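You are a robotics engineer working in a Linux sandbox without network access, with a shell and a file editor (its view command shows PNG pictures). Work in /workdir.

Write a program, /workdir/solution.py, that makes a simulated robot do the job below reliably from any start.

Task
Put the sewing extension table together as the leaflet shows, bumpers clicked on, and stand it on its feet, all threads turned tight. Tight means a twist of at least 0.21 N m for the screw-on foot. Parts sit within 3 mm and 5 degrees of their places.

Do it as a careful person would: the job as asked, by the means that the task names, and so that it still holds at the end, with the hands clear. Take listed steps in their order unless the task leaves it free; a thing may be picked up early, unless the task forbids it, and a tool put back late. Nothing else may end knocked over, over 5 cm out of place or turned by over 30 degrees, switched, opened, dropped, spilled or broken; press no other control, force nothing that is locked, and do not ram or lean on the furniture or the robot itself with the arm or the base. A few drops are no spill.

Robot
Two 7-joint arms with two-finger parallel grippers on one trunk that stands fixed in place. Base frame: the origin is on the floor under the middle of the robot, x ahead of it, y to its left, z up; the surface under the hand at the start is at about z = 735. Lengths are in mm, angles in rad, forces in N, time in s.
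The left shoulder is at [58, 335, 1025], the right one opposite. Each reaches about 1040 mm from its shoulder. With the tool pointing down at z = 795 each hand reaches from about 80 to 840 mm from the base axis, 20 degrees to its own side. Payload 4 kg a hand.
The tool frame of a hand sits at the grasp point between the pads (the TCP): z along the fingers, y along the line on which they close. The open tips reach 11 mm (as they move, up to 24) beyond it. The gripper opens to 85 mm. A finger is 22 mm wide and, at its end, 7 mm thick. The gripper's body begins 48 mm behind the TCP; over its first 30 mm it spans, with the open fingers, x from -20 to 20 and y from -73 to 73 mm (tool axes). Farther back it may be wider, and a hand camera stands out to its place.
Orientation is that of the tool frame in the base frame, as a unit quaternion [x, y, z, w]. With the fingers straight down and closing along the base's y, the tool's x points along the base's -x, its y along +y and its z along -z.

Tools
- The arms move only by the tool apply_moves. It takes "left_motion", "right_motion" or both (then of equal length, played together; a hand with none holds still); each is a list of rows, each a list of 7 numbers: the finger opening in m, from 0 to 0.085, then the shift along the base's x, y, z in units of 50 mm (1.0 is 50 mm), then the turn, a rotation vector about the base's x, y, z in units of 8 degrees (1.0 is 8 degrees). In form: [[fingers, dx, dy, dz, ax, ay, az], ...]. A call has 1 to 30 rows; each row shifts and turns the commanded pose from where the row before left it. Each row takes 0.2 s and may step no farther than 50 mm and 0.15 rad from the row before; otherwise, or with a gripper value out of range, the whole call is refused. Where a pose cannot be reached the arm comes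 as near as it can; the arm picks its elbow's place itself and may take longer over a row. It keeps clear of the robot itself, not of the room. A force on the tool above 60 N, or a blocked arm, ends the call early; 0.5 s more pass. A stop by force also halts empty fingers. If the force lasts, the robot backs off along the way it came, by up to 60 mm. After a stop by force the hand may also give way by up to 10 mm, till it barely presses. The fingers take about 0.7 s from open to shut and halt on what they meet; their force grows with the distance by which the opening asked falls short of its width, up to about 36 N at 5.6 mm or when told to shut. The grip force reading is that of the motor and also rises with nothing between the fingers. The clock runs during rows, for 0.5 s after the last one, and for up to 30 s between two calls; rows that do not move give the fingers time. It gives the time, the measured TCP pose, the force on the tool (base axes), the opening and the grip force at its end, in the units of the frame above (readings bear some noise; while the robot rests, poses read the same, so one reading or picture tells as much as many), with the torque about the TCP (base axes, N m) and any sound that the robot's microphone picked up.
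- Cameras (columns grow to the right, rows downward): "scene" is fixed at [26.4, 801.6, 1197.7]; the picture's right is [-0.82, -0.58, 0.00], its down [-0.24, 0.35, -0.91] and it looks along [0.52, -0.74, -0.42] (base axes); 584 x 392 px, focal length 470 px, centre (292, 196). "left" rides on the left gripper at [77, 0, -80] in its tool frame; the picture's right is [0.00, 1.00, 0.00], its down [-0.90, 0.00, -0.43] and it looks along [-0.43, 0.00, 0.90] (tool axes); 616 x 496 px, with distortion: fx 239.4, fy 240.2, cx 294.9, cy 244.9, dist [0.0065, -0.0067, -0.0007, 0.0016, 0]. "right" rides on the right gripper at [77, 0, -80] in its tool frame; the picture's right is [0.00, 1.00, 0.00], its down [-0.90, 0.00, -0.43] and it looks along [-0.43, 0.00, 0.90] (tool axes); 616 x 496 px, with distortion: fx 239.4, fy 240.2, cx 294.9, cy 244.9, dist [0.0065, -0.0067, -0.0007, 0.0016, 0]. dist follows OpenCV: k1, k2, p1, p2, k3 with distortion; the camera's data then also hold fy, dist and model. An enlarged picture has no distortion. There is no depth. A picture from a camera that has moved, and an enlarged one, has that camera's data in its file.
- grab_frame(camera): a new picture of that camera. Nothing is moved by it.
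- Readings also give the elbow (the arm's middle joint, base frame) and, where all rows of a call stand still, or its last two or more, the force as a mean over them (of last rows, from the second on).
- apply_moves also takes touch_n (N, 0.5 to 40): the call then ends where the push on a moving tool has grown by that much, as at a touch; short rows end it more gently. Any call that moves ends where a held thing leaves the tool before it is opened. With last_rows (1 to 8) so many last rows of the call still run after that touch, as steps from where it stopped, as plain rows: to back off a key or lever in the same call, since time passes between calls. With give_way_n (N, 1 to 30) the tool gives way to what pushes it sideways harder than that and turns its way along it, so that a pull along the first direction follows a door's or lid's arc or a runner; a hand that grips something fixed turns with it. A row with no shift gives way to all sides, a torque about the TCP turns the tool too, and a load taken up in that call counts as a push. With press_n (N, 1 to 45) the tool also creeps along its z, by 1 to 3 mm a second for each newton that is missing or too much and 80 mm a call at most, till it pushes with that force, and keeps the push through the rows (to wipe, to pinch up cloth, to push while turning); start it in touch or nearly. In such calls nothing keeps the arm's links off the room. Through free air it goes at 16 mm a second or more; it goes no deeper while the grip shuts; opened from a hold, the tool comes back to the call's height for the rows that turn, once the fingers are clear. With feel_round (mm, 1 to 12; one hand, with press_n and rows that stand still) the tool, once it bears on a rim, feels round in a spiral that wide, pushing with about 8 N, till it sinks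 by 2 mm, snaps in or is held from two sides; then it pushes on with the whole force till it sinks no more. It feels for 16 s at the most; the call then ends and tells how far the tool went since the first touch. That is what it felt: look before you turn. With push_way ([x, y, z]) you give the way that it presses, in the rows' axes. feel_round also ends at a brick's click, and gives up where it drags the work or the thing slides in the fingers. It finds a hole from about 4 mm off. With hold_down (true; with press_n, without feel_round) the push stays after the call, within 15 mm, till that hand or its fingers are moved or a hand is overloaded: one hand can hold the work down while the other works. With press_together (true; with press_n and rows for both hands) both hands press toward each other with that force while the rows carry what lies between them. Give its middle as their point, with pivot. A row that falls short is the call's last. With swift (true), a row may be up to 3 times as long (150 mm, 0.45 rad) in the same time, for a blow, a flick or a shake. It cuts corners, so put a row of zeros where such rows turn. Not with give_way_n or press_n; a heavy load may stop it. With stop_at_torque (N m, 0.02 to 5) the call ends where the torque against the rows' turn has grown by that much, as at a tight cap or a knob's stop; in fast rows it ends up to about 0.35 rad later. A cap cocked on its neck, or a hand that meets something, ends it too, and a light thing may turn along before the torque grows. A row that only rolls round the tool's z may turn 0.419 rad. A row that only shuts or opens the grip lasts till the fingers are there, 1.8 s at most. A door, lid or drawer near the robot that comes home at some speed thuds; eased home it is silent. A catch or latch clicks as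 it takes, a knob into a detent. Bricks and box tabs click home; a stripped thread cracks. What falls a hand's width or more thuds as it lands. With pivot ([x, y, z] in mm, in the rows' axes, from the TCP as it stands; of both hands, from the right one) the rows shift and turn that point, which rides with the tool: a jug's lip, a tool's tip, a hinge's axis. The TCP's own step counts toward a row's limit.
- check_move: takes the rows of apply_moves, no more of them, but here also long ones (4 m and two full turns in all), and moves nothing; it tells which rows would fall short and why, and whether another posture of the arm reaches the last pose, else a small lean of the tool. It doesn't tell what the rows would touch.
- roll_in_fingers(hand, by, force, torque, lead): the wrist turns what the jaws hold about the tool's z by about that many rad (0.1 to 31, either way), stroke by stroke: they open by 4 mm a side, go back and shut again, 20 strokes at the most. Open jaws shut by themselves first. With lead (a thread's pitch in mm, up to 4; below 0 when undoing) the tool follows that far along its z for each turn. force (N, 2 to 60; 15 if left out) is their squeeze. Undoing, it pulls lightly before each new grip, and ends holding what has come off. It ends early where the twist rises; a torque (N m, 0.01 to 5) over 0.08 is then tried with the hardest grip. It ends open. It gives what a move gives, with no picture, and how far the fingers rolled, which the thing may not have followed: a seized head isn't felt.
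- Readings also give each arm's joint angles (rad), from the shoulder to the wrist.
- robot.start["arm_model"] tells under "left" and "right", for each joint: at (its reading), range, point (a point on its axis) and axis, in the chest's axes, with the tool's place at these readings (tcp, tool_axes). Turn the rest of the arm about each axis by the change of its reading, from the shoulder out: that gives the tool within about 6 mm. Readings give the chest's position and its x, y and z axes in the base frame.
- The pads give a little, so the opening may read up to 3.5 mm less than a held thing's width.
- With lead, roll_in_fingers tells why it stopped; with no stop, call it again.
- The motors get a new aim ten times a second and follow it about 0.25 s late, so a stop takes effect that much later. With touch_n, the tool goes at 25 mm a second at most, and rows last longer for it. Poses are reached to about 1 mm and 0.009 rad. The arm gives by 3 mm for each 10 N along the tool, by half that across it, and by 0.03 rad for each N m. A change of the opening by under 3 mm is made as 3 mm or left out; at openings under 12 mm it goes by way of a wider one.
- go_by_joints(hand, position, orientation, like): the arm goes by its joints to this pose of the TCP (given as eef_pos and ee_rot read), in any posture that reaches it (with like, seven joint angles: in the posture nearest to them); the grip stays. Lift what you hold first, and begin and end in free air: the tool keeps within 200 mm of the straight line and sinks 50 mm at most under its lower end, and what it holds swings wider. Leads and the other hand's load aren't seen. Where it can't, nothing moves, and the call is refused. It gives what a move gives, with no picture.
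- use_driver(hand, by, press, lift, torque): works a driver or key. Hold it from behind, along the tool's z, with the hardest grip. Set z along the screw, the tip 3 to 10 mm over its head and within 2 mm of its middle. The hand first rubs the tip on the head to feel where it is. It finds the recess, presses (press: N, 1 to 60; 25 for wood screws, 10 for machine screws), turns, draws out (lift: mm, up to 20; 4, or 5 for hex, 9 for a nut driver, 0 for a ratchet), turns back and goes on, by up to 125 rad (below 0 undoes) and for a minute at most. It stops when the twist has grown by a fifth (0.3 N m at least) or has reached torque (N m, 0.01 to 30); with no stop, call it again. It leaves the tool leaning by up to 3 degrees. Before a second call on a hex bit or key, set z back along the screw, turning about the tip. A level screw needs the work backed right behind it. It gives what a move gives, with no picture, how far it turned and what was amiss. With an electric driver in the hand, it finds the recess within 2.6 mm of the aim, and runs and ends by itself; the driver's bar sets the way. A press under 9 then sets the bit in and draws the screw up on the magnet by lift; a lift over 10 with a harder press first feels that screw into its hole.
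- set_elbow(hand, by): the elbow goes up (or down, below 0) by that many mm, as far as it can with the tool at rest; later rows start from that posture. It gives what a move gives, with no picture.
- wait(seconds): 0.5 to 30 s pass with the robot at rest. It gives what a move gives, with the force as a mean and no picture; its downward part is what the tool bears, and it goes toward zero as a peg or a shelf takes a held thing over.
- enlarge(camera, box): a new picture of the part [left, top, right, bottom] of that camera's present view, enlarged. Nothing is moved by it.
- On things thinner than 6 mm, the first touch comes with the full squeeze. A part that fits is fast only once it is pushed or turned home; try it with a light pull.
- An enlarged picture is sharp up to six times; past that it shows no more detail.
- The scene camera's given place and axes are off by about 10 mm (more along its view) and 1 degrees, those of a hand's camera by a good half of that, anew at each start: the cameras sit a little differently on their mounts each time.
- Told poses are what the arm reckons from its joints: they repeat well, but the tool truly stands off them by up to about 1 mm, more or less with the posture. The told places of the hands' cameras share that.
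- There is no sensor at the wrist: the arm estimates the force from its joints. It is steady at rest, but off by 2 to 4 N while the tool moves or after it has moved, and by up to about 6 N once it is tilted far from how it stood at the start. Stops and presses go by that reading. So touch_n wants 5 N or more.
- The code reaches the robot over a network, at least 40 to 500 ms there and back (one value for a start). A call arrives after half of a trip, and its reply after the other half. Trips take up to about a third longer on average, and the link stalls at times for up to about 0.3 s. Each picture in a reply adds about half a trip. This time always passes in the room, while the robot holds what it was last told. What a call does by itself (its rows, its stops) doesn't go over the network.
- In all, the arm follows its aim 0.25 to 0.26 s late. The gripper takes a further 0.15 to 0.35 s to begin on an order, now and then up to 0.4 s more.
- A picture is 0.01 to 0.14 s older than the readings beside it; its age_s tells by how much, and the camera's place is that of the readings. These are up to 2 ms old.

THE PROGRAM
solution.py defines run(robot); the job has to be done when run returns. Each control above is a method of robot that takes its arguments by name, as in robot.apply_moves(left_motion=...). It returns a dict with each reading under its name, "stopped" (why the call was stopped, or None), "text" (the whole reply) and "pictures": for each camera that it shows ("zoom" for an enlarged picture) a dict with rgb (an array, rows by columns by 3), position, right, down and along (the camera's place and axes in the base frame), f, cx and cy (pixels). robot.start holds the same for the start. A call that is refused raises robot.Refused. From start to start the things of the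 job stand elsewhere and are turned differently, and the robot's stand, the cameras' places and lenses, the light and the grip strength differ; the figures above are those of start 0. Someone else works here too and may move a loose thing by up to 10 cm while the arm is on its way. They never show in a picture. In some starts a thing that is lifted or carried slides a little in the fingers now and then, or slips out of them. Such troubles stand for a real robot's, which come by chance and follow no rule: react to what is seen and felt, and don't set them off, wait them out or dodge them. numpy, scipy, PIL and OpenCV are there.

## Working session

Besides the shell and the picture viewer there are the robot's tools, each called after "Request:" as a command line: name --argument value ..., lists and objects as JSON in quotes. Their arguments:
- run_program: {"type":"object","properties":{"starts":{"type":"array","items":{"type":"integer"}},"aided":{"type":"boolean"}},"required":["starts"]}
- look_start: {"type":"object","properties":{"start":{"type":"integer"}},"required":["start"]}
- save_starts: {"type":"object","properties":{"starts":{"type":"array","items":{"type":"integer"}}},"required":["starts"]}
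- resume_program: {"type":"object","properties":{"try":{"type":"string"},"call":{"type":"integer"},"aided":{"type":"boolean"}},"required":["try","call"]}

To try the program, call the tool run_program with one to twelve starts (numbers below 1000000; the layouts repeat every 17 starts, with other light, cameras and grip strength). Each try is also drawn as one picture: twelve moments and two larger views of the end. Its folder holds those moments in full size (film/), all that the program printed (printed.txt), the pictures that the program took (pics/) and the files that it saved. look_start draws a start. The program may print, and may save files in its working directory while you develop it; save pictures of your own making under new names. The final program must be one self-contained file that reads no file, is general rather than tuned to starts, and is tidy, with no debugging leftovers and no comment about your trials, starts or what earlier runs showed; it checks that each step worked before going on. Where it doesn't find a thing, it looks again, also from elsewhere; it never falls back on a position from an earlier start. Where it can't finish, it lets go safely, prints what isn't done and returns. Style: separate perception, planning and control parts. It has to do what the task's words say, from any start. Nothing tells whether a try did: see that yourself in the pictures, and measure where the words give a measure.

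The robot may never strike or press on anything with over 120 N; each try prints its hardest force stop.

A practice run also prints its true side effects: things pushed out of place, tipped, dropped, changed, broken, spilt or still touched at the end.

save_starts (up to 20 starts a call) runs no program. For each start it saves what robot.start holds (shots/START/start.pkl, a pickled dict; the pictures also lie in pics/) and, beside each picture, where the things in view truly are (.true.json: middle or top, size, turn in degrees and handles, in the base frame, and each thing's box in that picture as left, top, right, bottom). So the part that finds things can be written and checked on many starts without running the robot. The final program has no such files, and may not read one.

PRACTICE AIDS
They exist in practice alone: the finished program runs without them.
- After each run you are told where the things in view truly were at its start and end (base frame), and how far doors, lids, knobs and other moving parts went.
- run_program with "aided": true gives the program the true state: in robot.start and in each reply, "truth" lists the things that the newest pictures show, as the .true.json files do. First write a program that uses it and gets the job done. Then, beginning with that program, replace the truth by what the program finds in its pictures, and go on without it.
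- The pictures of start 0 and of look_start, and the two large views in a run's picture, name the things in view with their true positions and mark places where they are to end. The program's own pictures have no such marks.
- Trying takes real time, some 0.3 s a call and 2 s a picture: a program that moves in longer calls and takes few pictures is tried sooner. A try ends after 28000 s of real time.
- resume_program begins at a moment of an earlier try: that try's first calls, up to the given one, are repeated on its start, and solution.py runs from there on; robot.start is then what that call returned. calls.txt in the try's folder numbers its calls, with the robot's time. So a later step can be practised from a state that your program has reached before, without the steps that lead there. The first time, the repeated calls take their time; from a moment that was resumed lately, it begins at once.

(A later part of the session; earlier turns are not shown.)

```bash
cd /workdir; echo ---0; cat runs/012_start0/log.txt | cut -c1-220; tail -5 runs/012_start0/calls.txt; echo ---13; cat runs/012_start13/log.txt | cut -c1-200|head; echo ---4; head -42 runs/012_start4/log.txt | cut -c1-260
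```

```text
---0
   52   85.3 c45 v20 PRINT Not done: the left hand was stopped on its way: it found no way there; nothing moved.
   52   85.3 c45 v20 END
40 76.1 s grab_frame
41 80.8 s go_by_joints
42 80.9 s grab_frame
43 85.3 s go_by_joints
44 85.4 s grab_frame
---13
   79  112.9 c78 v35 PRINT Not done: the board and the top were not found.
   79  112.9 c78 v35 END
---4
   63  109.3 c45 v20 calibrate <[489.77  94.37 749.79] tilt [-0.01 -0.06] m0.99 c25.2 n2164 d0.12> [1.83 1.62 7.37] [ 0.39 -0.09  0.06]
   89  153.9 c62 v28 calibrate <[490.64  93.95 748.77] tilt [-0.03 -0.13] m0.99 c34.1 n2152 d0.15> [-1.18  3.51 -1.96] [0.08 0.26 0.18]
   92  153.9 c62 v28 find_leaflet P[857.95 166.63 783.89] z[0.45 0.04 0.89] yaw 4.98 [103.  232.  203.5]
  105  153.9 c62 v28 list_loose_parts bumper[631.   6. 752.] bumper[349. 158. 752.] leg[ 504. -185.  767.] leg[545. 464. 767.] leg[493. 446. 767.] leg[347. -24. 767.] brace[ 487. -111.  747.] brace[494. 299. 748.] foot[435. 541. 744.] foot[ 339. -168.  753.] f
  105  153.9 c62 v28 CHECKPOINT ............
  106  153.9 c62 v28 plan_next right bumper P[349.43 157.78 751.93] z[0. 0. 1.] yaw 0.00 direct [ 38. -28.   8.] tool P[349.43 157.78 770.93] z[ 0.  0. -1.] yaw 180.00 slack 8.0
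  117  176.0 c69 v31 closed_end None
  117  176.0 c69 v31 examine P[349.61 157.8  751.22] z[-0.02 -0.    1.  ] yaw -0.00 moved [ 0.18  0.03 -0.71]
  126  186.5 c75 v33 load 0.31 <[-1.03  0.14 21.42] tilt [-0.   -3.47] m1.00 c6.5 n27 d2.11> <[-1.15  0.15 21.57] tilt [-0.   -4.03] m1.00 c9.0 n27 d2.14>
  126  186.5 c75 v33 CHECKPOINT ............
  131  191.6 c77 v34 load 0.19 <[-1.03  0.14 21.42] tilt [-0.   -3.47] m1.00 c6.5 n27 d2.11> <[-1.1   0.16 21.5 ] tilt [-0.   -3.82] m1.00 c9.5 n27 d2.13>
  131  191.6 c78 v35 locate_top P[490.81  93.96 748.57] z[0. 0. 1.] yaw -91.06
  136  196.6 c80 v36 locate_top P[490.54  93.91 748.74] z[0. 0. 1.] yaw -91.06
  136  196.6 c80 v36 line up 0.76 [-0.3   0.02 -0.61]
  138  197.8 c82 v37 locate_top P[490.83  93.85 748.95] z[0. 0. 1.] yaw -91.06
  138  197.8 c82 v37 line up 1.00 [ 0.52 -0.67 -0.47]
  139  199.0 c84 v38 locate_top P[490.66  93.64 748.87] z[0. 0. 1.] yaw -91.06
  139  199.0 c84 v38 line up 0.83 [-0.41 -0.03  0.62]
  141  200.3 c86 v39 locate_top P[490.57  93.59 748.84] z[0. 0. 1.] yaw -91.06
  141  200.3 c86 v39 line up 1.04 [ 0.22  0.7  -0.57]
  142  201.5 c88 v40 load 0.24 <[-1.03  0.14 21.42] tilt [-0.   -3.47] m1.00 c6.5 n27 d2.11> <[-1.12  0.19 21.52] tilt [-0.   -3.92] m1.00 c8.6 n28 d2.13>
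  148  204.9 c89 v40 slip on 1.48
  155  207.6 c90 v40   text heard: snap
  155  207.6 c90 v40 press 28 0.18  1294.0]
right joints allow a turn about the tool's z of: [4.538, -2.967]
chest position: [-0.6, -0.3, 1024.7]
chest axes: [[1.0, 0.0, 0.0006], [0.0, 1.0, 0.0002], [-0.0006, -0.0002, 1.0]]
heard: snap
  162  212.2 c94 v41 locate_top P[492.02  94.9  748.94] z[0. 0. 1.] yaw -91.05
  162  212.2 c95 v42 offset_from_seat [ 0.12 -0.09 -0.42]
  162  212.2 c95 v42 CHECKPOINT o...........
  163  212.2 c95 v42 plan_next left bumper P[630.89   6.3  751.36] z[0. 0. 1.] yaw 0.00 direct [38. 28.  8.] tool P[630.89   6.3  770.36] z[ 0.  0. -1.] yaw -165.00 slack 8.0
  171  225.2 c103 v45 closed_end None
  171  225.2 c103 v45 examine P[630.48   6.61 751.2 ] z[-0.02 -0.    1.  ] yaw -0.00 moved [-0.41  0.3  -0.16]
  179  235.6 c109 v47 load 0.86 <[-1.64 -0.1  20.52] tilt [ 0.   -2.59] m1.00 c5.2 n27 d1.84> <[-2.02 -0.1  20.99] tilt [ 0.   -3.85] m1.00 c6.8 n27 d1.94>
  179  235.6 c109 v47 CHECKPOINT o...........
  183  238.6 c111 v48 load 0.62 <[-1.64 -0.1  20.52] tilt [ 0.   -2.59] m1.00 c5.2 n27 d1.84> <[-1.95 -0.08 20.84] tilt [ 0.   -3.41] m1.00 c7.4 n27 d1.90>
  183  238.6 c112 v49 locate_top P[491.05  95.2  749.92] z[0. 0. 1.] yaw -91.09
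  188  243.4 c114 v50 locate_top None
  189  243.4 c114 v50 locate_top None
  189  243.4 c114 v50 PRINT Looking again: the top is not in sight.
  234  290.6 c143 v62 locate_top P[491.51  95.08 749.5 ] z[0. 0. 1.] yaw -90.93
```

```bash
cd /workdir; grep -E "load|slip on|press|line up|stopped|text|PRINT|offset" runs/012_start9/log.txt | head -56 | cut -c1-230
```

```text
  133  201.0 c75 v33 load 0.32 <[-0.95 -0.1  21.19] tilt [ 0.   -2.74] m0.96 c4.7 n27 d2.04> <[-1.04 -0.1  21.47] tilt [ 0.   -2.85] m1.00 c6.0 n28 d1.94>
  137  204.2 c77 v34 load 1.73 <[-0.95 -0.1  21.19] tilt [ 0.   -2.74] m0.96 c4.7 n27 d2.04> <[-1.7  -0.11 22.18] tilt [ 0.   -5.12] m1.00 c6.8 n28 d2.11>
  143  209.4 c80 v36 line up 0.13 [-0.06  0.16 -0.02]
  144  209.4 c81 v37 load 1.61 <[-0.95 -0.1  21.19] tilt [ 0.   -2.74] m0.96 c4.7 n27 d2.04> <[-1.61 -0.1  22.15] tilt [ 0.   -4.93] m1.00 c5.8 n28 d2.10>
  149  213.5 c82 v37 slip on 2.01
  156  216.3 c83 v37 press 28 1.71 44.3, -81.9, 1311.0]
  163  219.0 c84 v37   text heard: snap
  163  219.0 c84 v37 press 38 -1.19  1309.1]
  167  220.4 c85 v37   text heard: pop
  171  222.4 c86 v37   text heard: snap
  173  224.1 c89 v39 offset_from_seat [ 0.14 -0.08 -1.57]
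  186  244.2 c101 v44 load 0.61 <[-2.47 -0.12 21.64] tilt [ 0.  -3.6] m0.93 c4.2 n27 d1.98> <[-2.83 -0.14 21.88] tilt [ 0.   -4.43] m1.00 c6.7 n29 d2.03>
  192  250.2 c103 v45 load 0.69 <[-2.47 -0.12 21.64] tilt [ 0.  -3.6] m0.93 c4.2 n27 d1.98> <[-2.74 -0.14 22.06] tilt [ 0.   -4.47] m1.00 c7.1 n29 d2.03>
  198  255.4 c106 v47 line up 0.63 [ 0.11  0.48 -0.26]
  200  256.8 c108 v48 line up 0.94 [-0.1  -0.18  0.85]
  202  258.2 c110 v49 line up 0.68 [ 0.09 -0.13 -0.63]
  203  259.6 c112 v50 line up 0.65 [-0.03 -0.41 -0.48]
  205  261.1 c114 v51 load 0.25 <[-2.47 -0.12 21.64] tilt [ 0.  -3.6] m0.93 c4.2 n27 d1.98> <[-2.65 -0.17 21.77] tilt [ 0.   -3.71] m1.00 c6.5 n28 d1.96>
  211  264.7 c115 v51 slip on 1.60
  218  267.4 c116 v51 press 28 1.30 77.9, -85.1, 1288.1]
  226  270.2 c117 v51   text heard: snap
  226  270.2 c117 v51 press 38 -1.60  1286.2]
  236  275.1 c122 v53 offset_from_seat [ 0.16 -0.06 -0.93]
  256  307.9 c136 v58 load 1.89 <[-51.12   0.12  20.48] tilt [ 0.   -0.48] m0.64 c5.1 n103 d0.89> <[-51.66   0.15  21.54] tilt [ 0.   -0.78] m0.62 c3.6 n99 d1.01>
  261  312.4 c138 v59 load 1.86 <[-51.12   0.12  20.48] tilt [ 0.   -0.48] m0.64 c5.1 n103 d0.89> <[-50.8    0.22  20.05] tilt [0.   0.09] m0.62 c5.1 n100 d1.00>
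  263  312.4 c139 v60 PRINT Looking again: the top is not in sight.
  334  390.2 c169 v73 load 4.46 <[-51.12   0.12  20.48] tilt [ 0.   -0.48] m0.64 c5.1 n103 d0.89> <[-50.5    0.31  19.74] tilt [0.   1.01] m0.62 c4.6 n99 d0.95>
  336  390.2 c170 v74 PRINT Looking again: the top is not in sight.
  413  469.9 c200 v87 load 8.85 <[-51.12   0.12  20.48] tilt [ 0.   -0.48] m0.64 c5.1 n103 d0.89> <[-51.02   0.19  23.27] tilt [0. 2.] m0.63 c4.2 n100 d0.97>
  413  469.9 c200 v87 PRINT Looking again: the brace slid in the fingers.
  489  544.8 c230 v99   stopped apply_moves stopped in row 13 (left hand): the force on the tool changed by as much as was asked; the commanded pose now lies on the row's line, as far along as t
  508  564.4 c244 v104 load 0.22 <[-1.18  0.18 22.34] tilt [ 0.   -0.36] m0.86 c16.8 n112 d2.19> <[-1.23  0.17 22.49] tilt [ 0.   -0.39] m0.82 c11.8 n107 d2.37>
  512  568.5 c246 v105 load 3.70 <[-1.18  0.18 22.34] tilt [ 0.   -0.36] m0.86 c16.8 n112 d2.19> <[-0.28  0.15 23.7 ] tilt [ 0.   -1.27] m0.84 c10.6 n111 d2.15>
  517  571.6 c249 v107 PRINT Looking again: the top is not in sight.
  579  633.4 c280 v120 load 3.60 <[-1.18  0.18 22.34] tilt [ 0.   -0.36] m0.86 c16.8 n112 d2.19> <[-0.43  0.16 23.72] tilt [ 0.   -1.24] m0.84 c11.2 n111 d2.15>
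  583  636.5 c283 v122 PRINT Looking again: the top is not in sight.
  648  699.8 c314 v135 load 3.60 <[-1.18  0.18 22.34] tilt [ 0.   -0.36] m0.86 c16.8 n112 d2.19> <[-0.41  0.16 23.67] tilt [ 0.   -1.25] m0.84 c10.5 n111 d2.16>
  653  702.8 c317 v137 PRINT Looking again: the top is not in sight.
  718  766.4 c348 v150 load 3.56 <[-1.18  0.18 22.34] tilt [ 0.   -0.36] m0.86 c16.8 n112 d2.19> <[-0.37  0.16 23.64] tilt [ 0.   -1.25] m0.84 c11.9 n111 d2.15>
  723  769.5 c351 v152 PRINT Looking again: the top is not in sight.
  791  832.8 c381 v164   stopped go_by_joints stopped (left hand): the held thing left the tool; the commanded pose is now the measured one
  791  832.8 c381 v164 PRINT Looking again: the left hand was stopped on its way: stopped (left hand): the held thing left the tool; the commanded pose is now the measured one.
  858  918.6 c423 v180   stopped apply_moves stopped in row 13 (left hand): the force on the tool changed by as much as was asked; the commanded pose now lies on the row's line, as far along as t
  874  936.9 c437 v185 load 2.03 <[ 1.24  0.22 21.57] tilt [ 0.   -1.22] m0.81 c8.0 n104 d2.12> <[-0.5   0.23 22.58] tilt [ 0.  -1.2] m0.81 c6.4 n105 d2.12>
  877  941.6 c439 v186 load 2.48 <[ 1.24  0.22 21.57] tilt [ 0.   -1.22] m0.81 c8.0 n104 d2.12> <[-0.89  0.23 22.65] tilt [ 0.   -1.15] m0.82 c10.8 n109 d2.17>
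  882  944.7 c442 v188 PRINT Looking again: the top is not in sight.
  904  969.4 c457 v194   stopped go_by_joints stopped (left hand): the held thing left the tool; the commanded pose is now the measured one
  904  969.4 c457 v194   text heard: thud
  904  969.4 c457 v194 PRINT Looking again: the left hand was stopped on its way: stopped (left hand): the held thing left the tool; the commanded pose is now the measured one.
  957 1041.7 c498 v211 load 2.63 <[-2.37  0.26 21.91] tilt [0.  0.5] m0.85 c16.0 n111 d2.25> <[-0.25  0.06 21.74] tilt [-0.    0.01] m0.85 c9.6 n110 d2.43>
  960 1044.4 c500 v212 load 3.98 <[-2.37  0.26 21.91] tilt [0.  0.5] m0.85 c16.0 n111 d2.25> <[-1.96  0.18 24.73] tilt [0.   0.04] m0.82 c10.8 n111 d2.40>
  964 1047.5 c503 v214 PRINT Looking again: the top is not in sight.
  969 1055.1 c506 v214   stopped go_by_joints stopped (left hand): the held thing left the tool; the commanded pose is now the measured one
  969 1055.1 c506 v214   text heard: thud
 1015 1109.7 c531 v225 PRINT Looking again: the brace slipped out of the fingers.
 1070 1187.8 c572 v242 load 1.21 <[-1.6   0.28 21.9 ] tilt [0. 0.] m0.88 c16.3 n114 d2.22> <[-0.65  0.25 21.93] tilt [ 0.   -0.28] m0.85 c14.3 n110 d2.14>
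```

```bash
cd /workdir; wc -l dev/src/*.py; cat dev/build.py; cat dev/hooks.py
```

```text
   21 dev/src/00_head.py
  185 dev/src/10_geometry.py
  115 dev/src/12_robot_model.py
  132 dev/src/14_parts.py
  113 dev/src/20_views.py
  184 dev/src/22_fitting.py
  167 dev/src/24_searching.py
  106 dev/src/26_locating.py
   78 dev/src/30_routes.py
  125 dev/src/32_grips.py
  169 dev/src/34_transfers.py
   46 dev/src/35_lookouts.py
   61 dev/src/36_strokes.py
  137 dev/src/40_arms.py
  123 dev/src/42_looking.py
  168 dev/src/44_handling.py
  104 dev/src/46_screwing.py
   75 dev/src/50_job.py
 2109 total
"""build.py [devmodule...]  -> solution.py (with the named dev modules appended)"""
import sys,glob,os
def source(extra=()):
    files=sorted(glob.glob('/workdir/dev/src/*.py'))+[f'/workdir/dev/{e}.py' for e in extra]
    return '\n\n\n'.join(open(f).read().strip('\n') for f in files)+'\n'
def load(extra=()):
    import types
    src=source(extra); open('/tmp/sol_dev.py','w').write(src)
    m=types.ModuleType('solution'); m.__file__='/tmp/sol_dev.py'; sys.modules['solution']=m
    exec(compile(src,'/tmp/sol_dev.py','exec'),m.__dict__); return m
if __name__=='__main__':
    src=source(sys.argv[1:]); compile(src,'solution.py','exec'); open('/workdir/solution.py','w').write(src); print(len(src.split('\n')),'lines')
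# ---- development hooks (never in the final file)
import pickle, time as _time, os as _os, sys as _sys, json as _json, traceback as _tb
np.set_printoptions(precision=2, suppress=True, linewidth=220)
_D = dict(link=None, calls=0, views=[], ck=0, t0=_time.time())
def _fmt(x):
    if isinstance(x, Fit): return f'<{x.pose.p} tilt {turn_of(axes(x.pose.z*np.sign(x.pose.z[2]),X))[:2]/DEG} m{x.match:.2f} c{x.contrast:.1f} n{x.count} d{x.doubt:.2f}>'
    if isinstance(x, Pose): return f'P{x.p} z{x.z} yaw {np.arctan2(x.x[1],x.x[0])/DEG:.2f}'
    if isinstance(x, (float, np.floating)): return f'{x:.2f}'
    return str(x)
def note(*a):
    t = _D['link'].readings.get('t', 0) if _D['link'] else 0
    with open('log.txt', 'a') as f: f.write(f"{_time.time()-_D['t0']:5.0f} {t:6.1f} c{_D['calls']} v{len(_D['views'])} " + ' '.join(map(_fmt, a)) + '\n')
_print = print
def print(*a): note('PRINT', *a); _print(f"c{_D['calls']}", *a)
_call = Link.call
def _hcall(self, name, **k):
    _D['link'] = self
    _D['calls'] += 1
    r = _call(self, name, **k)
    if r.get('stopped'): note('  stopped', name, r['stopped'][:150])
    tx = r.get('text', '')
    for line in tx.split('\n'):
        if 'heard' in line or 'short' in line: note('  text', line[:200])
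    return r
Link.call = _hcall
_look = Arm.look
def _hlook(self, *a):
    v = _look(self, *a); c = self.camera
    _os.makedirs('views', exist_ok=True)
    pickle.dump(dict(rgb=cv2.imencode('.jpg', v.rgb, [cv2.IMWRITE_JPEG_QUALITY, 97, cv2.IMWRITE_JPEG_SAMPLING_FACTOR, cv2.IMWRITE_JPEG_SAMPLING_FACTOR_444])[1], lens=vars(v.lens), told=(v.told.p, v.told.R), opening=v.opening, side=self.side,
                     other=(v.other_hand[0].p, v.other_hand[0].R, v.other_hand[1]), cam=((c.mount.p, c.mount.R), (c.error.p, c.error.R), c.white), by=_sys._getframe(1).f_code.co_name,
                     load=self.load and (self.load.part.kind.name, self.load.grip.part.p, self.load.grip.part.R)), open(f"views/{len(_D['views'])}.pkl", 'wb'))
    _D['views'].append(0)
    return v
Arm.look = _hlook
class _P(pickle.Pickler):
    def persistent_id(s, o):
        if isinstance(o, Kind): return 'K' + o.name
        if isinstance(o, Link): return 'L'
        if isinstance(o, type) and globals().get(o.__name__) is o: return 'C' + o.__name__
class _U(pickle.Unpickler):
    def persistent_load(s, i):
        if i == 'L': return _D['link']
        return globals()[i[1:]] if i[0] == 'C' else {k.name: k for k in KINDS}[i[1:]]
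def checkpoint(scene, arms):
    _os.makedirs('ck', exist_ok=True)
    _P(open(f"ck/{_D['calls']}.pkl", 'wb')).dump((scene, arms))
    note('CHECKPOINT', ''.join('x' if s.tight else 'o' if s.filled else '.' for s in scene.seats))
def _wrap(name, show):
    f = globals()[name]
    def g(*a, **k):
        r = f(*a, **k); note(name, *show(r, *a)); return r
    globals()[name] = g
def _tr(t): return ['None'] if t is None else [t.arm.side, t.part.kind.name, t.part.pose, 'direct' if t.direct else 'shift', t.seat.pose.p, 'tool', t.grip.tool, f'slack {t.grip.slack}']
_wrap('plan_next', lambda r, *a: _tr(r))
_wrap('examine', lambda r, s, p, v: [r, 'moved', None if r is None else r.p - p.pose.p])
_wrap('closed_end', lambda r, *a: [r])
_wrap('offset_from_seat', lambda r, *a: [r])
_wrap('locate_top', lambda r, *a: [r])
_wrap('calibrate', lambda r, c, *a: [r, c.error.p, turn_of(c.error.R) / DEG])
_wrap('list_loose_parts', lambda r, s, v: [f'{p.kind.name}{p.pose.p.round()}' for p in s.loose])
_wrap('find_leaflet', lambda r, *a: [r and r.pose, r and r.half])
_run = run
def run(robot):
    try:
        if 'arm_model' in robot.start and not robot.start.get('t'): return _run(robot)
        cfg = _json.load(open('/workdir/dev/resume.json'))
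        _D['link'] = Link(robot); _D['calls'] = cfg['call']
        scene, arms = _U(open(f"/workdir/runs/{cfg['try']}/ck/{cfg['call']}.pkl", 'rb')).load()
        if cfg.get('do'): exec(open(cfg['do']).read(), globals(), dict(scene=scene, arms=arms, robot=robot)); return
        try: finish(scene, arms)
        except (GaveUp, Setback) as e: print('Not done:', e)
    except Exception:
        note(_tb.format_exc()); raise
    finally: note('END')
```

```bash
cd /workdir; cat dev/src/00_head.py dev/src/10_geometry.py dev/src/12_robot_model.py dev/src/14_parts.py
```

```text
"""Puts the sewing extension table together and stands it on its feet.

The file has five parts: models, perception, planning, control and the job itself.
Lengths are in mm, angles in rad, forces in N and twists in N m.
"""
import functools
import itertools
from dataclasses import dataclass, field

import cv2
import numpy as np
from scipy import ndimage, optimize
from scipy.spatial.transform import Rotation


class Setback(Exception):
    """A step went wrong in a way that a fresh look and another try may mend."""


class GaveUp(Exception):
    """The job cannot be finished."""
# ======================================================================================
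# Models: geometry
# ======================================================================================

X, Y, Z = np.eye(3)
DEG = np.pi / 180


def length(vectors):
    return np.sqrt(np.sum(np.square(vectors), axis=-1))


def unit(vectors):
    return vectors / np.maximum(length(vectors), 1e-12)[..., None]


def level(vector):
    """The horizontal part of a vector."""
    return vector * (X + Y)


def heading(angle):
    """Horizontal unit vectors at the given angles from x."""
    return np.stack([np.cos(angle), np.sin(angle), np.zeros_like(angle)], axis=-1)


def circle(count):
    return heading(np.arange(count) * 2 * np.pi / count)


def turn(vector):
    """The rotation matrix of a rotation vector."""
    return cv2.Rodrigues(np.asarray(vector, float))[0]


def turn_of(matrix):
    """The rotation vector of a rotation matrix."""
    return Rotation.from_matrix(matrix).as_rotvec()


def angle_between(a, b):
    return np.arctan2(length(np.cross(a, b)), np.dot(a, b))


def swing(a, b):
    """The shortest rotation vector that takes direction a to direction b."""
    return unit(np.cross(a, b)) * angle_between(a, b)


def axes(z, x):
    """Right-handed axes with this z, and with an x as near to the given one as can be."""
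    z = unit(z)
    y = unit(np.cross(z, x))
    return np.column_stack([np.cross(y, z), y, z])


class Pose:
    """A frame: origin p and axes R (as columns) in an outer frame."""

    def __init__(self, p=(0, 0, 0), R=np.eye(3)):
        self.p, self.R = np.array(p, float), np.array(R, float)
        self.x, self.y, self.z = self.R.T

    def __matmul__(self, other):
        return Pose(self.put(other.p), self.R @ other.R)

    def inverse(self):
        return Pose(-self.p @ self.R, self.R.T)

    def put(self, points):
        """Points of this frame, in the outer frame."""
        return np.asarray(points) @ self.R.T + self.p

    def take(self, points):
        """Points of the outer frame, in this frame."""
        return (points - self.p) @ self.R

    def shifted(self, shift):
        return Pose(self.p + shift, self.R)

    def at_height(self, height):
        return self.shifted(Z * (height - self.p[2]))

    def turned(self, vector, about=None):
        """Turned by a rotation vector of the outer frame, about a point or the own origin."""
        about, matrix = self.p if about is None else about, turn(vector)
        return Pose(about + matrix @ (self.p - about), matrix @ self.R)


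def spread(low, high, step):
    """Evenly spaced values from low to high, at most a step apart."""
    return np.linspace(low, high, int(np.ceil((high - low) / step)) + 1)


def crossing(start, ray, half):
    """The range of t in which start + t * ray lies between -half and half."""
    ray = np.where(abs(ray) < 1e-9, 1e-9, ray)
    a, b = (-half - start) / ray, (half - start) / ray
    return np.minimum(a, b), np.maximum(a, b)


class Solid:
    """A convex body that is centred on its pose and reaches `half` along each axis."""

    def __init__(self, pose, half):
        self.pose, self.half = pose, np.array(half, float)

    def moved(self, pose):
        return type(self)(pose @ self.pose, self.half)

    def distance(self, points):
        """How far the points lie outside the body; below zero inside it."""
        excess = self.excess(self.pose.take(points))
        return length(np.maximum(excess, 0)) + np.minimum(excess.max(axis=-1), 0)

    def hides(self, eye, points, margin):
        """Which points the body, grown by a margin, hides from the eye."""
        start = self.pose.take(eye)
        enter, leave = self.passage(start, self.pose.take(points) - start, self.half + margin)
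        return np.maximum(enter, 0) < np.minimum(leave, 1)

    def skin(self, step):
        """Points all over the surface."""
        grid = np.stack(np.meshgrid(*[spread(-h, h, step) for h in self.half]), axis=-1).reshape(-1, 3)
        return self.pose.put(self.wrap(grid[(abs(grid) > self.half - 1e-6).any(axis=1)]))


class Box(Solid):
    @staticmethod
    def spanning(x, y, z):
        ends = np.array([x, y, z], float)
        return Box(Pose(ends.mean(axis=1)), np.ptp(ends, axis=1) / 2)

    def excess(self, points):
        return abs(points) - self.half

    def passage(self, start, rays, half):
        enter, leave = crossing(start, rays, half)
        return enter.max(axis=-1), leave.min(axis=-1)

    def wrap(self, points):
        return points


class Cylinder(Solid):
    @staticmethod
    def spanning(radius, z, x=0, y=0):
        return Cylinder(Pose((x, y, np.mean(z))), (radius, radius, np.ptp(z) / 2))

    def excess(self, points):
        return np.stack([length(points[..., :2]), abs(points[..., 2])], axis=-1) - self.half[1:]

    def passage(self, start, rays, half):
        pace = np.maximum(length(rays[..., :2]), 1e-9)
        nearest = -(rays[..., :2] @ start[:2]) / pace ** 2
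        miss = length(start[:2] + nearest[..., None] * rays[..., :2])
        chord = np.sqrt(np.maximum(half[0] ** 2 - miss ** 2, 0)) / pace
        enter, leave = crossing(start[2], rays[..., 2], half[2])
        return np.maximum(enter, nearest - chord), np.minimum(leave, nearest + chord)

    def wrap(self, points):
        flat = level(points)
        return points - flat + unit(flat) * abs(flat).max(axis=1, keepdims=True)


def placed(solids, pose):
    return [solid.moved(pose) for solid in solids]


def hidden(solids, eye, points, margin):
    """Which points any of the solids hides from the eye."""
    result = np.zeros(points.shape[:-1], bool)
    for solid in solids:
        result |= solid.hides(eye, points, margin)
    return result


def gap(solids, points, enough=30.0):
    """The least distance between solids and points, counted up to `enough`."""
    centre = (points.min(axis=0) + points.max(axis=0)) / 2
    radius = length(points - centre).max()
    for solid in solids:
        if solid.distance(centre) - radius < enough:
            enough = min(enough, solid.distance(points).min())
    return enough
# ======================================================================================
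# Models: the robot
# ======================================================================================

FULLY_OPEN = 85.0
PAD_HALF_WIDTH = 11.0
ARM_RADIUS = 52.0
HAND_BODY = [
    Cylinder.spanning(39, (-170, -108)),
    Box.spanning((-57, -33), (-18, 18), (-126, -88)),
    Box.spanning((30, 101), (-16, 16), (-125, -89)),
    Box.spanning((-46, 80), (-46, 46), (-215, -150)),
]


def tip_reach(opening):
    """How far the finger tips reach beyond the TCP."""
    return float(np.interp(opening, (20, 30, 45, 60, 85), (24, 23.5, 21.8, 19, 11.1)))


def finger_solids(opening):
    """Tips, pads, knuckles and links of both fingers, in the tool frame."""
    tip, inner, solids = tip_reach(opening), opening / 2, []
    for sign in (-1, 1):
        for half_width, y, z in ((PAD_HALF_WIDTH, (inner, inner + 7), (tip - 7, tip)),
                                 (PAD_HALF_WIDTH, (inner, inner + 13.5), (tip - 44, tip - 7)),
                                 (20, (inner, inner + 38), (tip - 62, tip - 40)),
                                 (20, (7, 64 + 0.15 * opening), (-110, tip - 62))):
            solids.append(Box.spanning((-half_width, half_width), sign * np.array(y), z))
    return solids


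def hand_solids(opening):
    return finger_solids(opening) + HAND_BODY + [Box.spanning((-36, 36), (-40, 40), (-110, -70))]


@functools.lru_cache(maxsize=None)
def hand_patches(opening):
    """Points on each solid of the hand, densest where it comes nearest to things."""
    return [solid.skin(np.interp(solid.pose.p[2], (-150, -70, 0), (22, 12, 5.5)))
            for solid in hand_solids(opening)]


def hand_skin(opening):
    return np.vstack(hand_patches(round(opening)))


class Chain:
    """The kinematics of one arm. Postures keep the elbow above the line from shoulder to wrist."""

    MARGIN = np.array([0.1, 0.1, 0.1, 0.06, 0.1, 0.08, 0.12])
    LEAST_BEND = 0.3

    def __init__(self, start, side):
        model = start["arm_model"][side]
        chest = Pose(start["chest position"], np.transpose(start["chest axes"]))
        self.rest = np.array(model["at"])
        self.low, self.high = np.transpose(model["range"]) + [self.MARGIN, -self.MARGIN]
        self.low[3] = self.LEAST_BEND
        self.points = chest.put(model["point"])
        self.axes = unit(np.array(model["axis"]) @ chest.R.T)
        self.tool = chest @ Pose(model["tcp"], axes(np.array(model["tool_axes"][2]), model["tool_axes"][0]))
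        self.shoulder = np.array([*self.points[0, :2], self.points[1, 2]])
        self.cross = np.array([np.cross(np.eye(3), axis) for axis in self.axes])

    def forward(self, joints):
        """The tool's pose, and a point and the axis of each joint."""
        change = (joints - self.rest)[:, None, None]
        turns = np.eye(3) + np.sin(change) * self.cross + (1 - np.cos(change)) * (self.cross @ self.cross)
        matrix, shift, points, joint_axes = np.eye(3), np.zeros(3), np.empty((7, 3)), np.empty((7, 3))
        for i in range(7):
            points[i], joint_axes[i] = matrix @ self.points[i] + shift, matrix @ self.axes[i]
            matrix = matrix @ turns[i]
            shift = points[i] - matrix @ self.points[i]
        return Pose(shift, matrix) @ self.tool, points, joint_axes

    def guess(self, pose):
        """A posture close to the one that reaches a pose, or None if it lies out of reach."""
        upper, fore = length(self.points[3] - self.points[1]), length(self.points[5] - self.points[3])
        wrist = pose.p - pose.z * length(self.tool.p - self.points[5]) - self.shoulder
        span = length(wrist)
        if not upper - fore < span < upper + fore:
            return None
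        bend = np.arccos((span ** 2 - upper ** 2 - fore ** 2) / (2 * upper * fore))
        lean = angle_between(Z, wrist) - np.arcsin(fore * np.sin(bend) / span)
        joints = np.array([np.arctan2(wrist[1], wrist[0]) * np.sign(self.axes[0, 2]), lean, 0, bend, 0, 0, 0])
        tool, _, joint_axes = self.forward(joints)
        hinge = swing(tool.z, pose.z)
        along, across = hinge @ joint_axes[5], hinge @ np.cross(joint_axes[4], joint_axes[5])
        sense = -1 if along < -0.5 * abs(across) else 1
        joints[4:6] = np.arctan2(sense * across, sense * along), sense * length(hinge)
        tool, _, joint_axes = self.forward(joints)
        joints[6] = swing(tool.x, pose.x) @ joint_axes[6]
        return joints

    def reach(self, pose, near=None):
        """The joint angles for a pose, within their ranges; None if there are none."""
        joints = self.guess(pose) if near is None else np.array(near)
        if joints is None:
            return None
        for _ in range(25):
            tool, points, joint_axes = self.forward(joints)
            error = np.r_[(pose.p - tool.p) / 300, cv2.Rodrigues(pose.R @ tool.R.T)[0].ravel()]
            if abs(error).max() < 2e-3:
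                return joints if np.all((self.low < joints) & (joints < self.high)) else None
            slopes = np.vstack([np.cross(joint_axes, tool.p - points).T / 300, joint_axes.T]) * (1, 1, 0.2, 1, 1, 1, 1)
            step = slopes.T @ np.linalg.solve(slopes @ slopes.T + 2e-4 * np.eye(6), error) * (1, 1, 0.2, 1, 1, 1, 1)
            joints = joints + step * min(1, 0.5 / abs(step).max())
        return None

    def bones(self, joints):
        """Points along the middle of the arm, from its foot to the hand's flange."""
        tool, points, _ = self.forward(joints)
        corners = [self.shoulder - 250 * Z, self.shoulder, points[3], points[5], tool.put((0, 0, -190))]
        return np.vstack([np.linspace(a, b, 10) for a, b in zip(corners, corners[1:])])
# ======================================================================================
# Models: the kit and the workplace
# ======================================================================================

@dataclass(eq=False)
class Kind:
    """A kind of part. Its frame lies at its middle, with z away from the top when it is fitted."""

    name: str
    solids: list
    tint: str           # the picture channel in which it stands out
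    places: list        # where its underside sits, in the top's frame
    mouth: float        # how high above the top's face it meets its stud or pin
    reversible: bool    # whether it fits either way up

    def __post_init__(self):
        self.skin = np.vstack([solid.skin(4) for solid in self.solids])
        _, self.width, self.height = np.ptp(self.skin, axis=0)


PLATE = 5.5
STUD_HEIGHT, PIN_HEIGHT = 62.0, 10.5
STUDS = [(x, y) for x in (-125, 125) for y in (-85, 85)]
PINS = [(38, -28), (38, 28)]
BRACE_HOLES, BRACE_HOLE_RADIUS = (-125, 125), 5.0
TOP_SOLIDS = [Box.spanning((-150, 50), (-110, 110), (-PLATE, 0)),
              Box.spanning((50, 150), (45, 110), (-PLATE, 0)),
              Box.spanning((50, 150), (-110, -45), (-PLATE, 0))]
TOP_POSTS = ([Cylinder.spanning(4, (0, STUD_HEIGHT), x, y) for x, y in STUDS]
             + [Cylinder.spanning(3.5, (0, PIN_HEIGHT), x, y) for x, y in PINS])

BUMPER = Kind("bumper", [Cylinder.spanning(9, (-8, 8))], "red",
              [(x, y, 0) for x, y in PINS], PIN_HEIGHT, False)
BRACE = Kind("brace", [Box.spanning((-140, 140), (-11, 11), (-4, 4))], "light",
             [(0, -85, 0), (0, 85, 0)], STUD_HEIGHT, True)
LEG = Kind("leg", [Cylinder.spanning(11, (-23, 23))], "teal",
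           [(x, y, 8) for x, y in STUDS], STUD_HEIGHT, True)
FOOT = Kind("foot", [Cylinder.spanning(14.3, (-9, 4)), Cylinder.spanning(12, (4, 9))], "dark",
            [(x, y, 54) for x, y in STUDS], STUD_HEIGHT, False)
KINDS = (BUMPER, BRACE, LEG, FOOT)
TABLE_HEIGHT = PLATE + 54 + FOOT.height

# The board's frame lies on the middle of its face, with x away from the robot.
BENCH_HEIGHT = 735.0
BOARD_HALF, BOARD_THICKNESS = np.array([170.0, 400.0]), 9.0
BOARD = Box.spanning((-170, 170), (-400, 400), (-BOARD_THICKNESS, 0))
BENCH = Box.spanning((-260, 900), (-900, 900), (-100, -BOARD_THICKNESS))
WORK_AREA = np.array([260.0, 560.0])
# The hands stay clear of what may stand past the bench's ends and behind it.
SURROUNDINGS = [Box.spanning((-900, 900), (-1200, -610), (-100, 1000)),
                Box.spanning((-260, 900), (600, 1200), (-100, 70)),
                Box.spanning((410, 900), (-900, 900), (-100, 1000))]
# The leaflet leans back. Its frame lies on the middle of its lower edge, with z up its face.
LEAFLET_WIDTH, LEAFLET_HEIGHT, LEAFLET_LEAN = 420.0, 297.0, 26.6 * DEG


@dataclass(eq=False)
class Part:
    kind: Kind
    pose: Pose

    def solids(self):
        return placed(self.kind.solids, self.pose)


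@dataclass(eq=False)
class Seat:
    """The place of one part on the top."""

    kind: Kind
    pose: Pose
    filled: bool = False
    turned: float = 0.0     # how far a foot has been screwed on
    tight: bool = False


@dataclass
class Scene:
    """What is known of the workplace."""

    board: Pose = None
    top: Pose = None
    leaflet: Box = None
    loose: list = field(default_factory=list)
    held: list = field(default_factory=list)        # the kinds of the parts that are in a hand
    blanks: list = field(default_factory=list)      # where a closer look found no part
    surveys: int = 0
    seats: list = field(default_factory=lambda: [Seat(kind, Pose(place + Z * kind.height / 2))
                                                 for kind in KINDS for place in kind.places])

    def open_seats(self, kind):
        return [seat for seat in self.seats if seat.kind is kind and not seat.filled]

    def missing(self, kind):
        """How many parts of a kind are not accounted for."""
        return len(self.open_seats(kind)) - self.held.count(kind) - sum(part.kind is kind for part in self.loose)

    def relevel(self, rise):
        """Lifts everything, so that heights agree with what the working arm has just measured."""
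        self.board, self.top = self.board.shifted(rise * Z), self.top.shifted(rise * Z)
        for part in self.loose:
            part.pose = part.pose.shifted(rise * Z)

    def fitted(self):
        """The parts that are on the top, in the top's frame."""
        return [Part(seat.kind, seat.pose) for seat in self.seats if seat.filled]

    def upper_solids(self):
        """All that stands on the top's face, in the top's frame."""
        return TOP_POSTS + [solid for part in self.fitted() for solid in part.solids()]

    def ground(self):
        return placed([BOARD, BENCH], self.board)

    def surfaces(self):
        """What a loose part may rest on."""
        return self.ground() + placed(TOP_SOLIDS, self.top)

    def things(self, but=None):
        """Whatever stands on those surfaces, but for one loose part."""
        loose = [solid for part in self.loose if part is not but for solid in part.solids()]
        return placed(self.upper_solids(), self.top) + loose

    def keep_off(self):
        """What has no part in the job."""
        return placed(SURROUNDINGS, self.board) + [self.leaflet]

    def floor_at(self, point):
        """The height of the surface under a point."""
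        tops = [(solid.pose.p[2] + solid.half[2], solid) for solid in self.surfaces()]
        return max((height for height, solid in tops if solid.distance(level(point) + height * Z) < 0.5),
                   default=self.board.p[2] - BOARD_THICKNESS)
```

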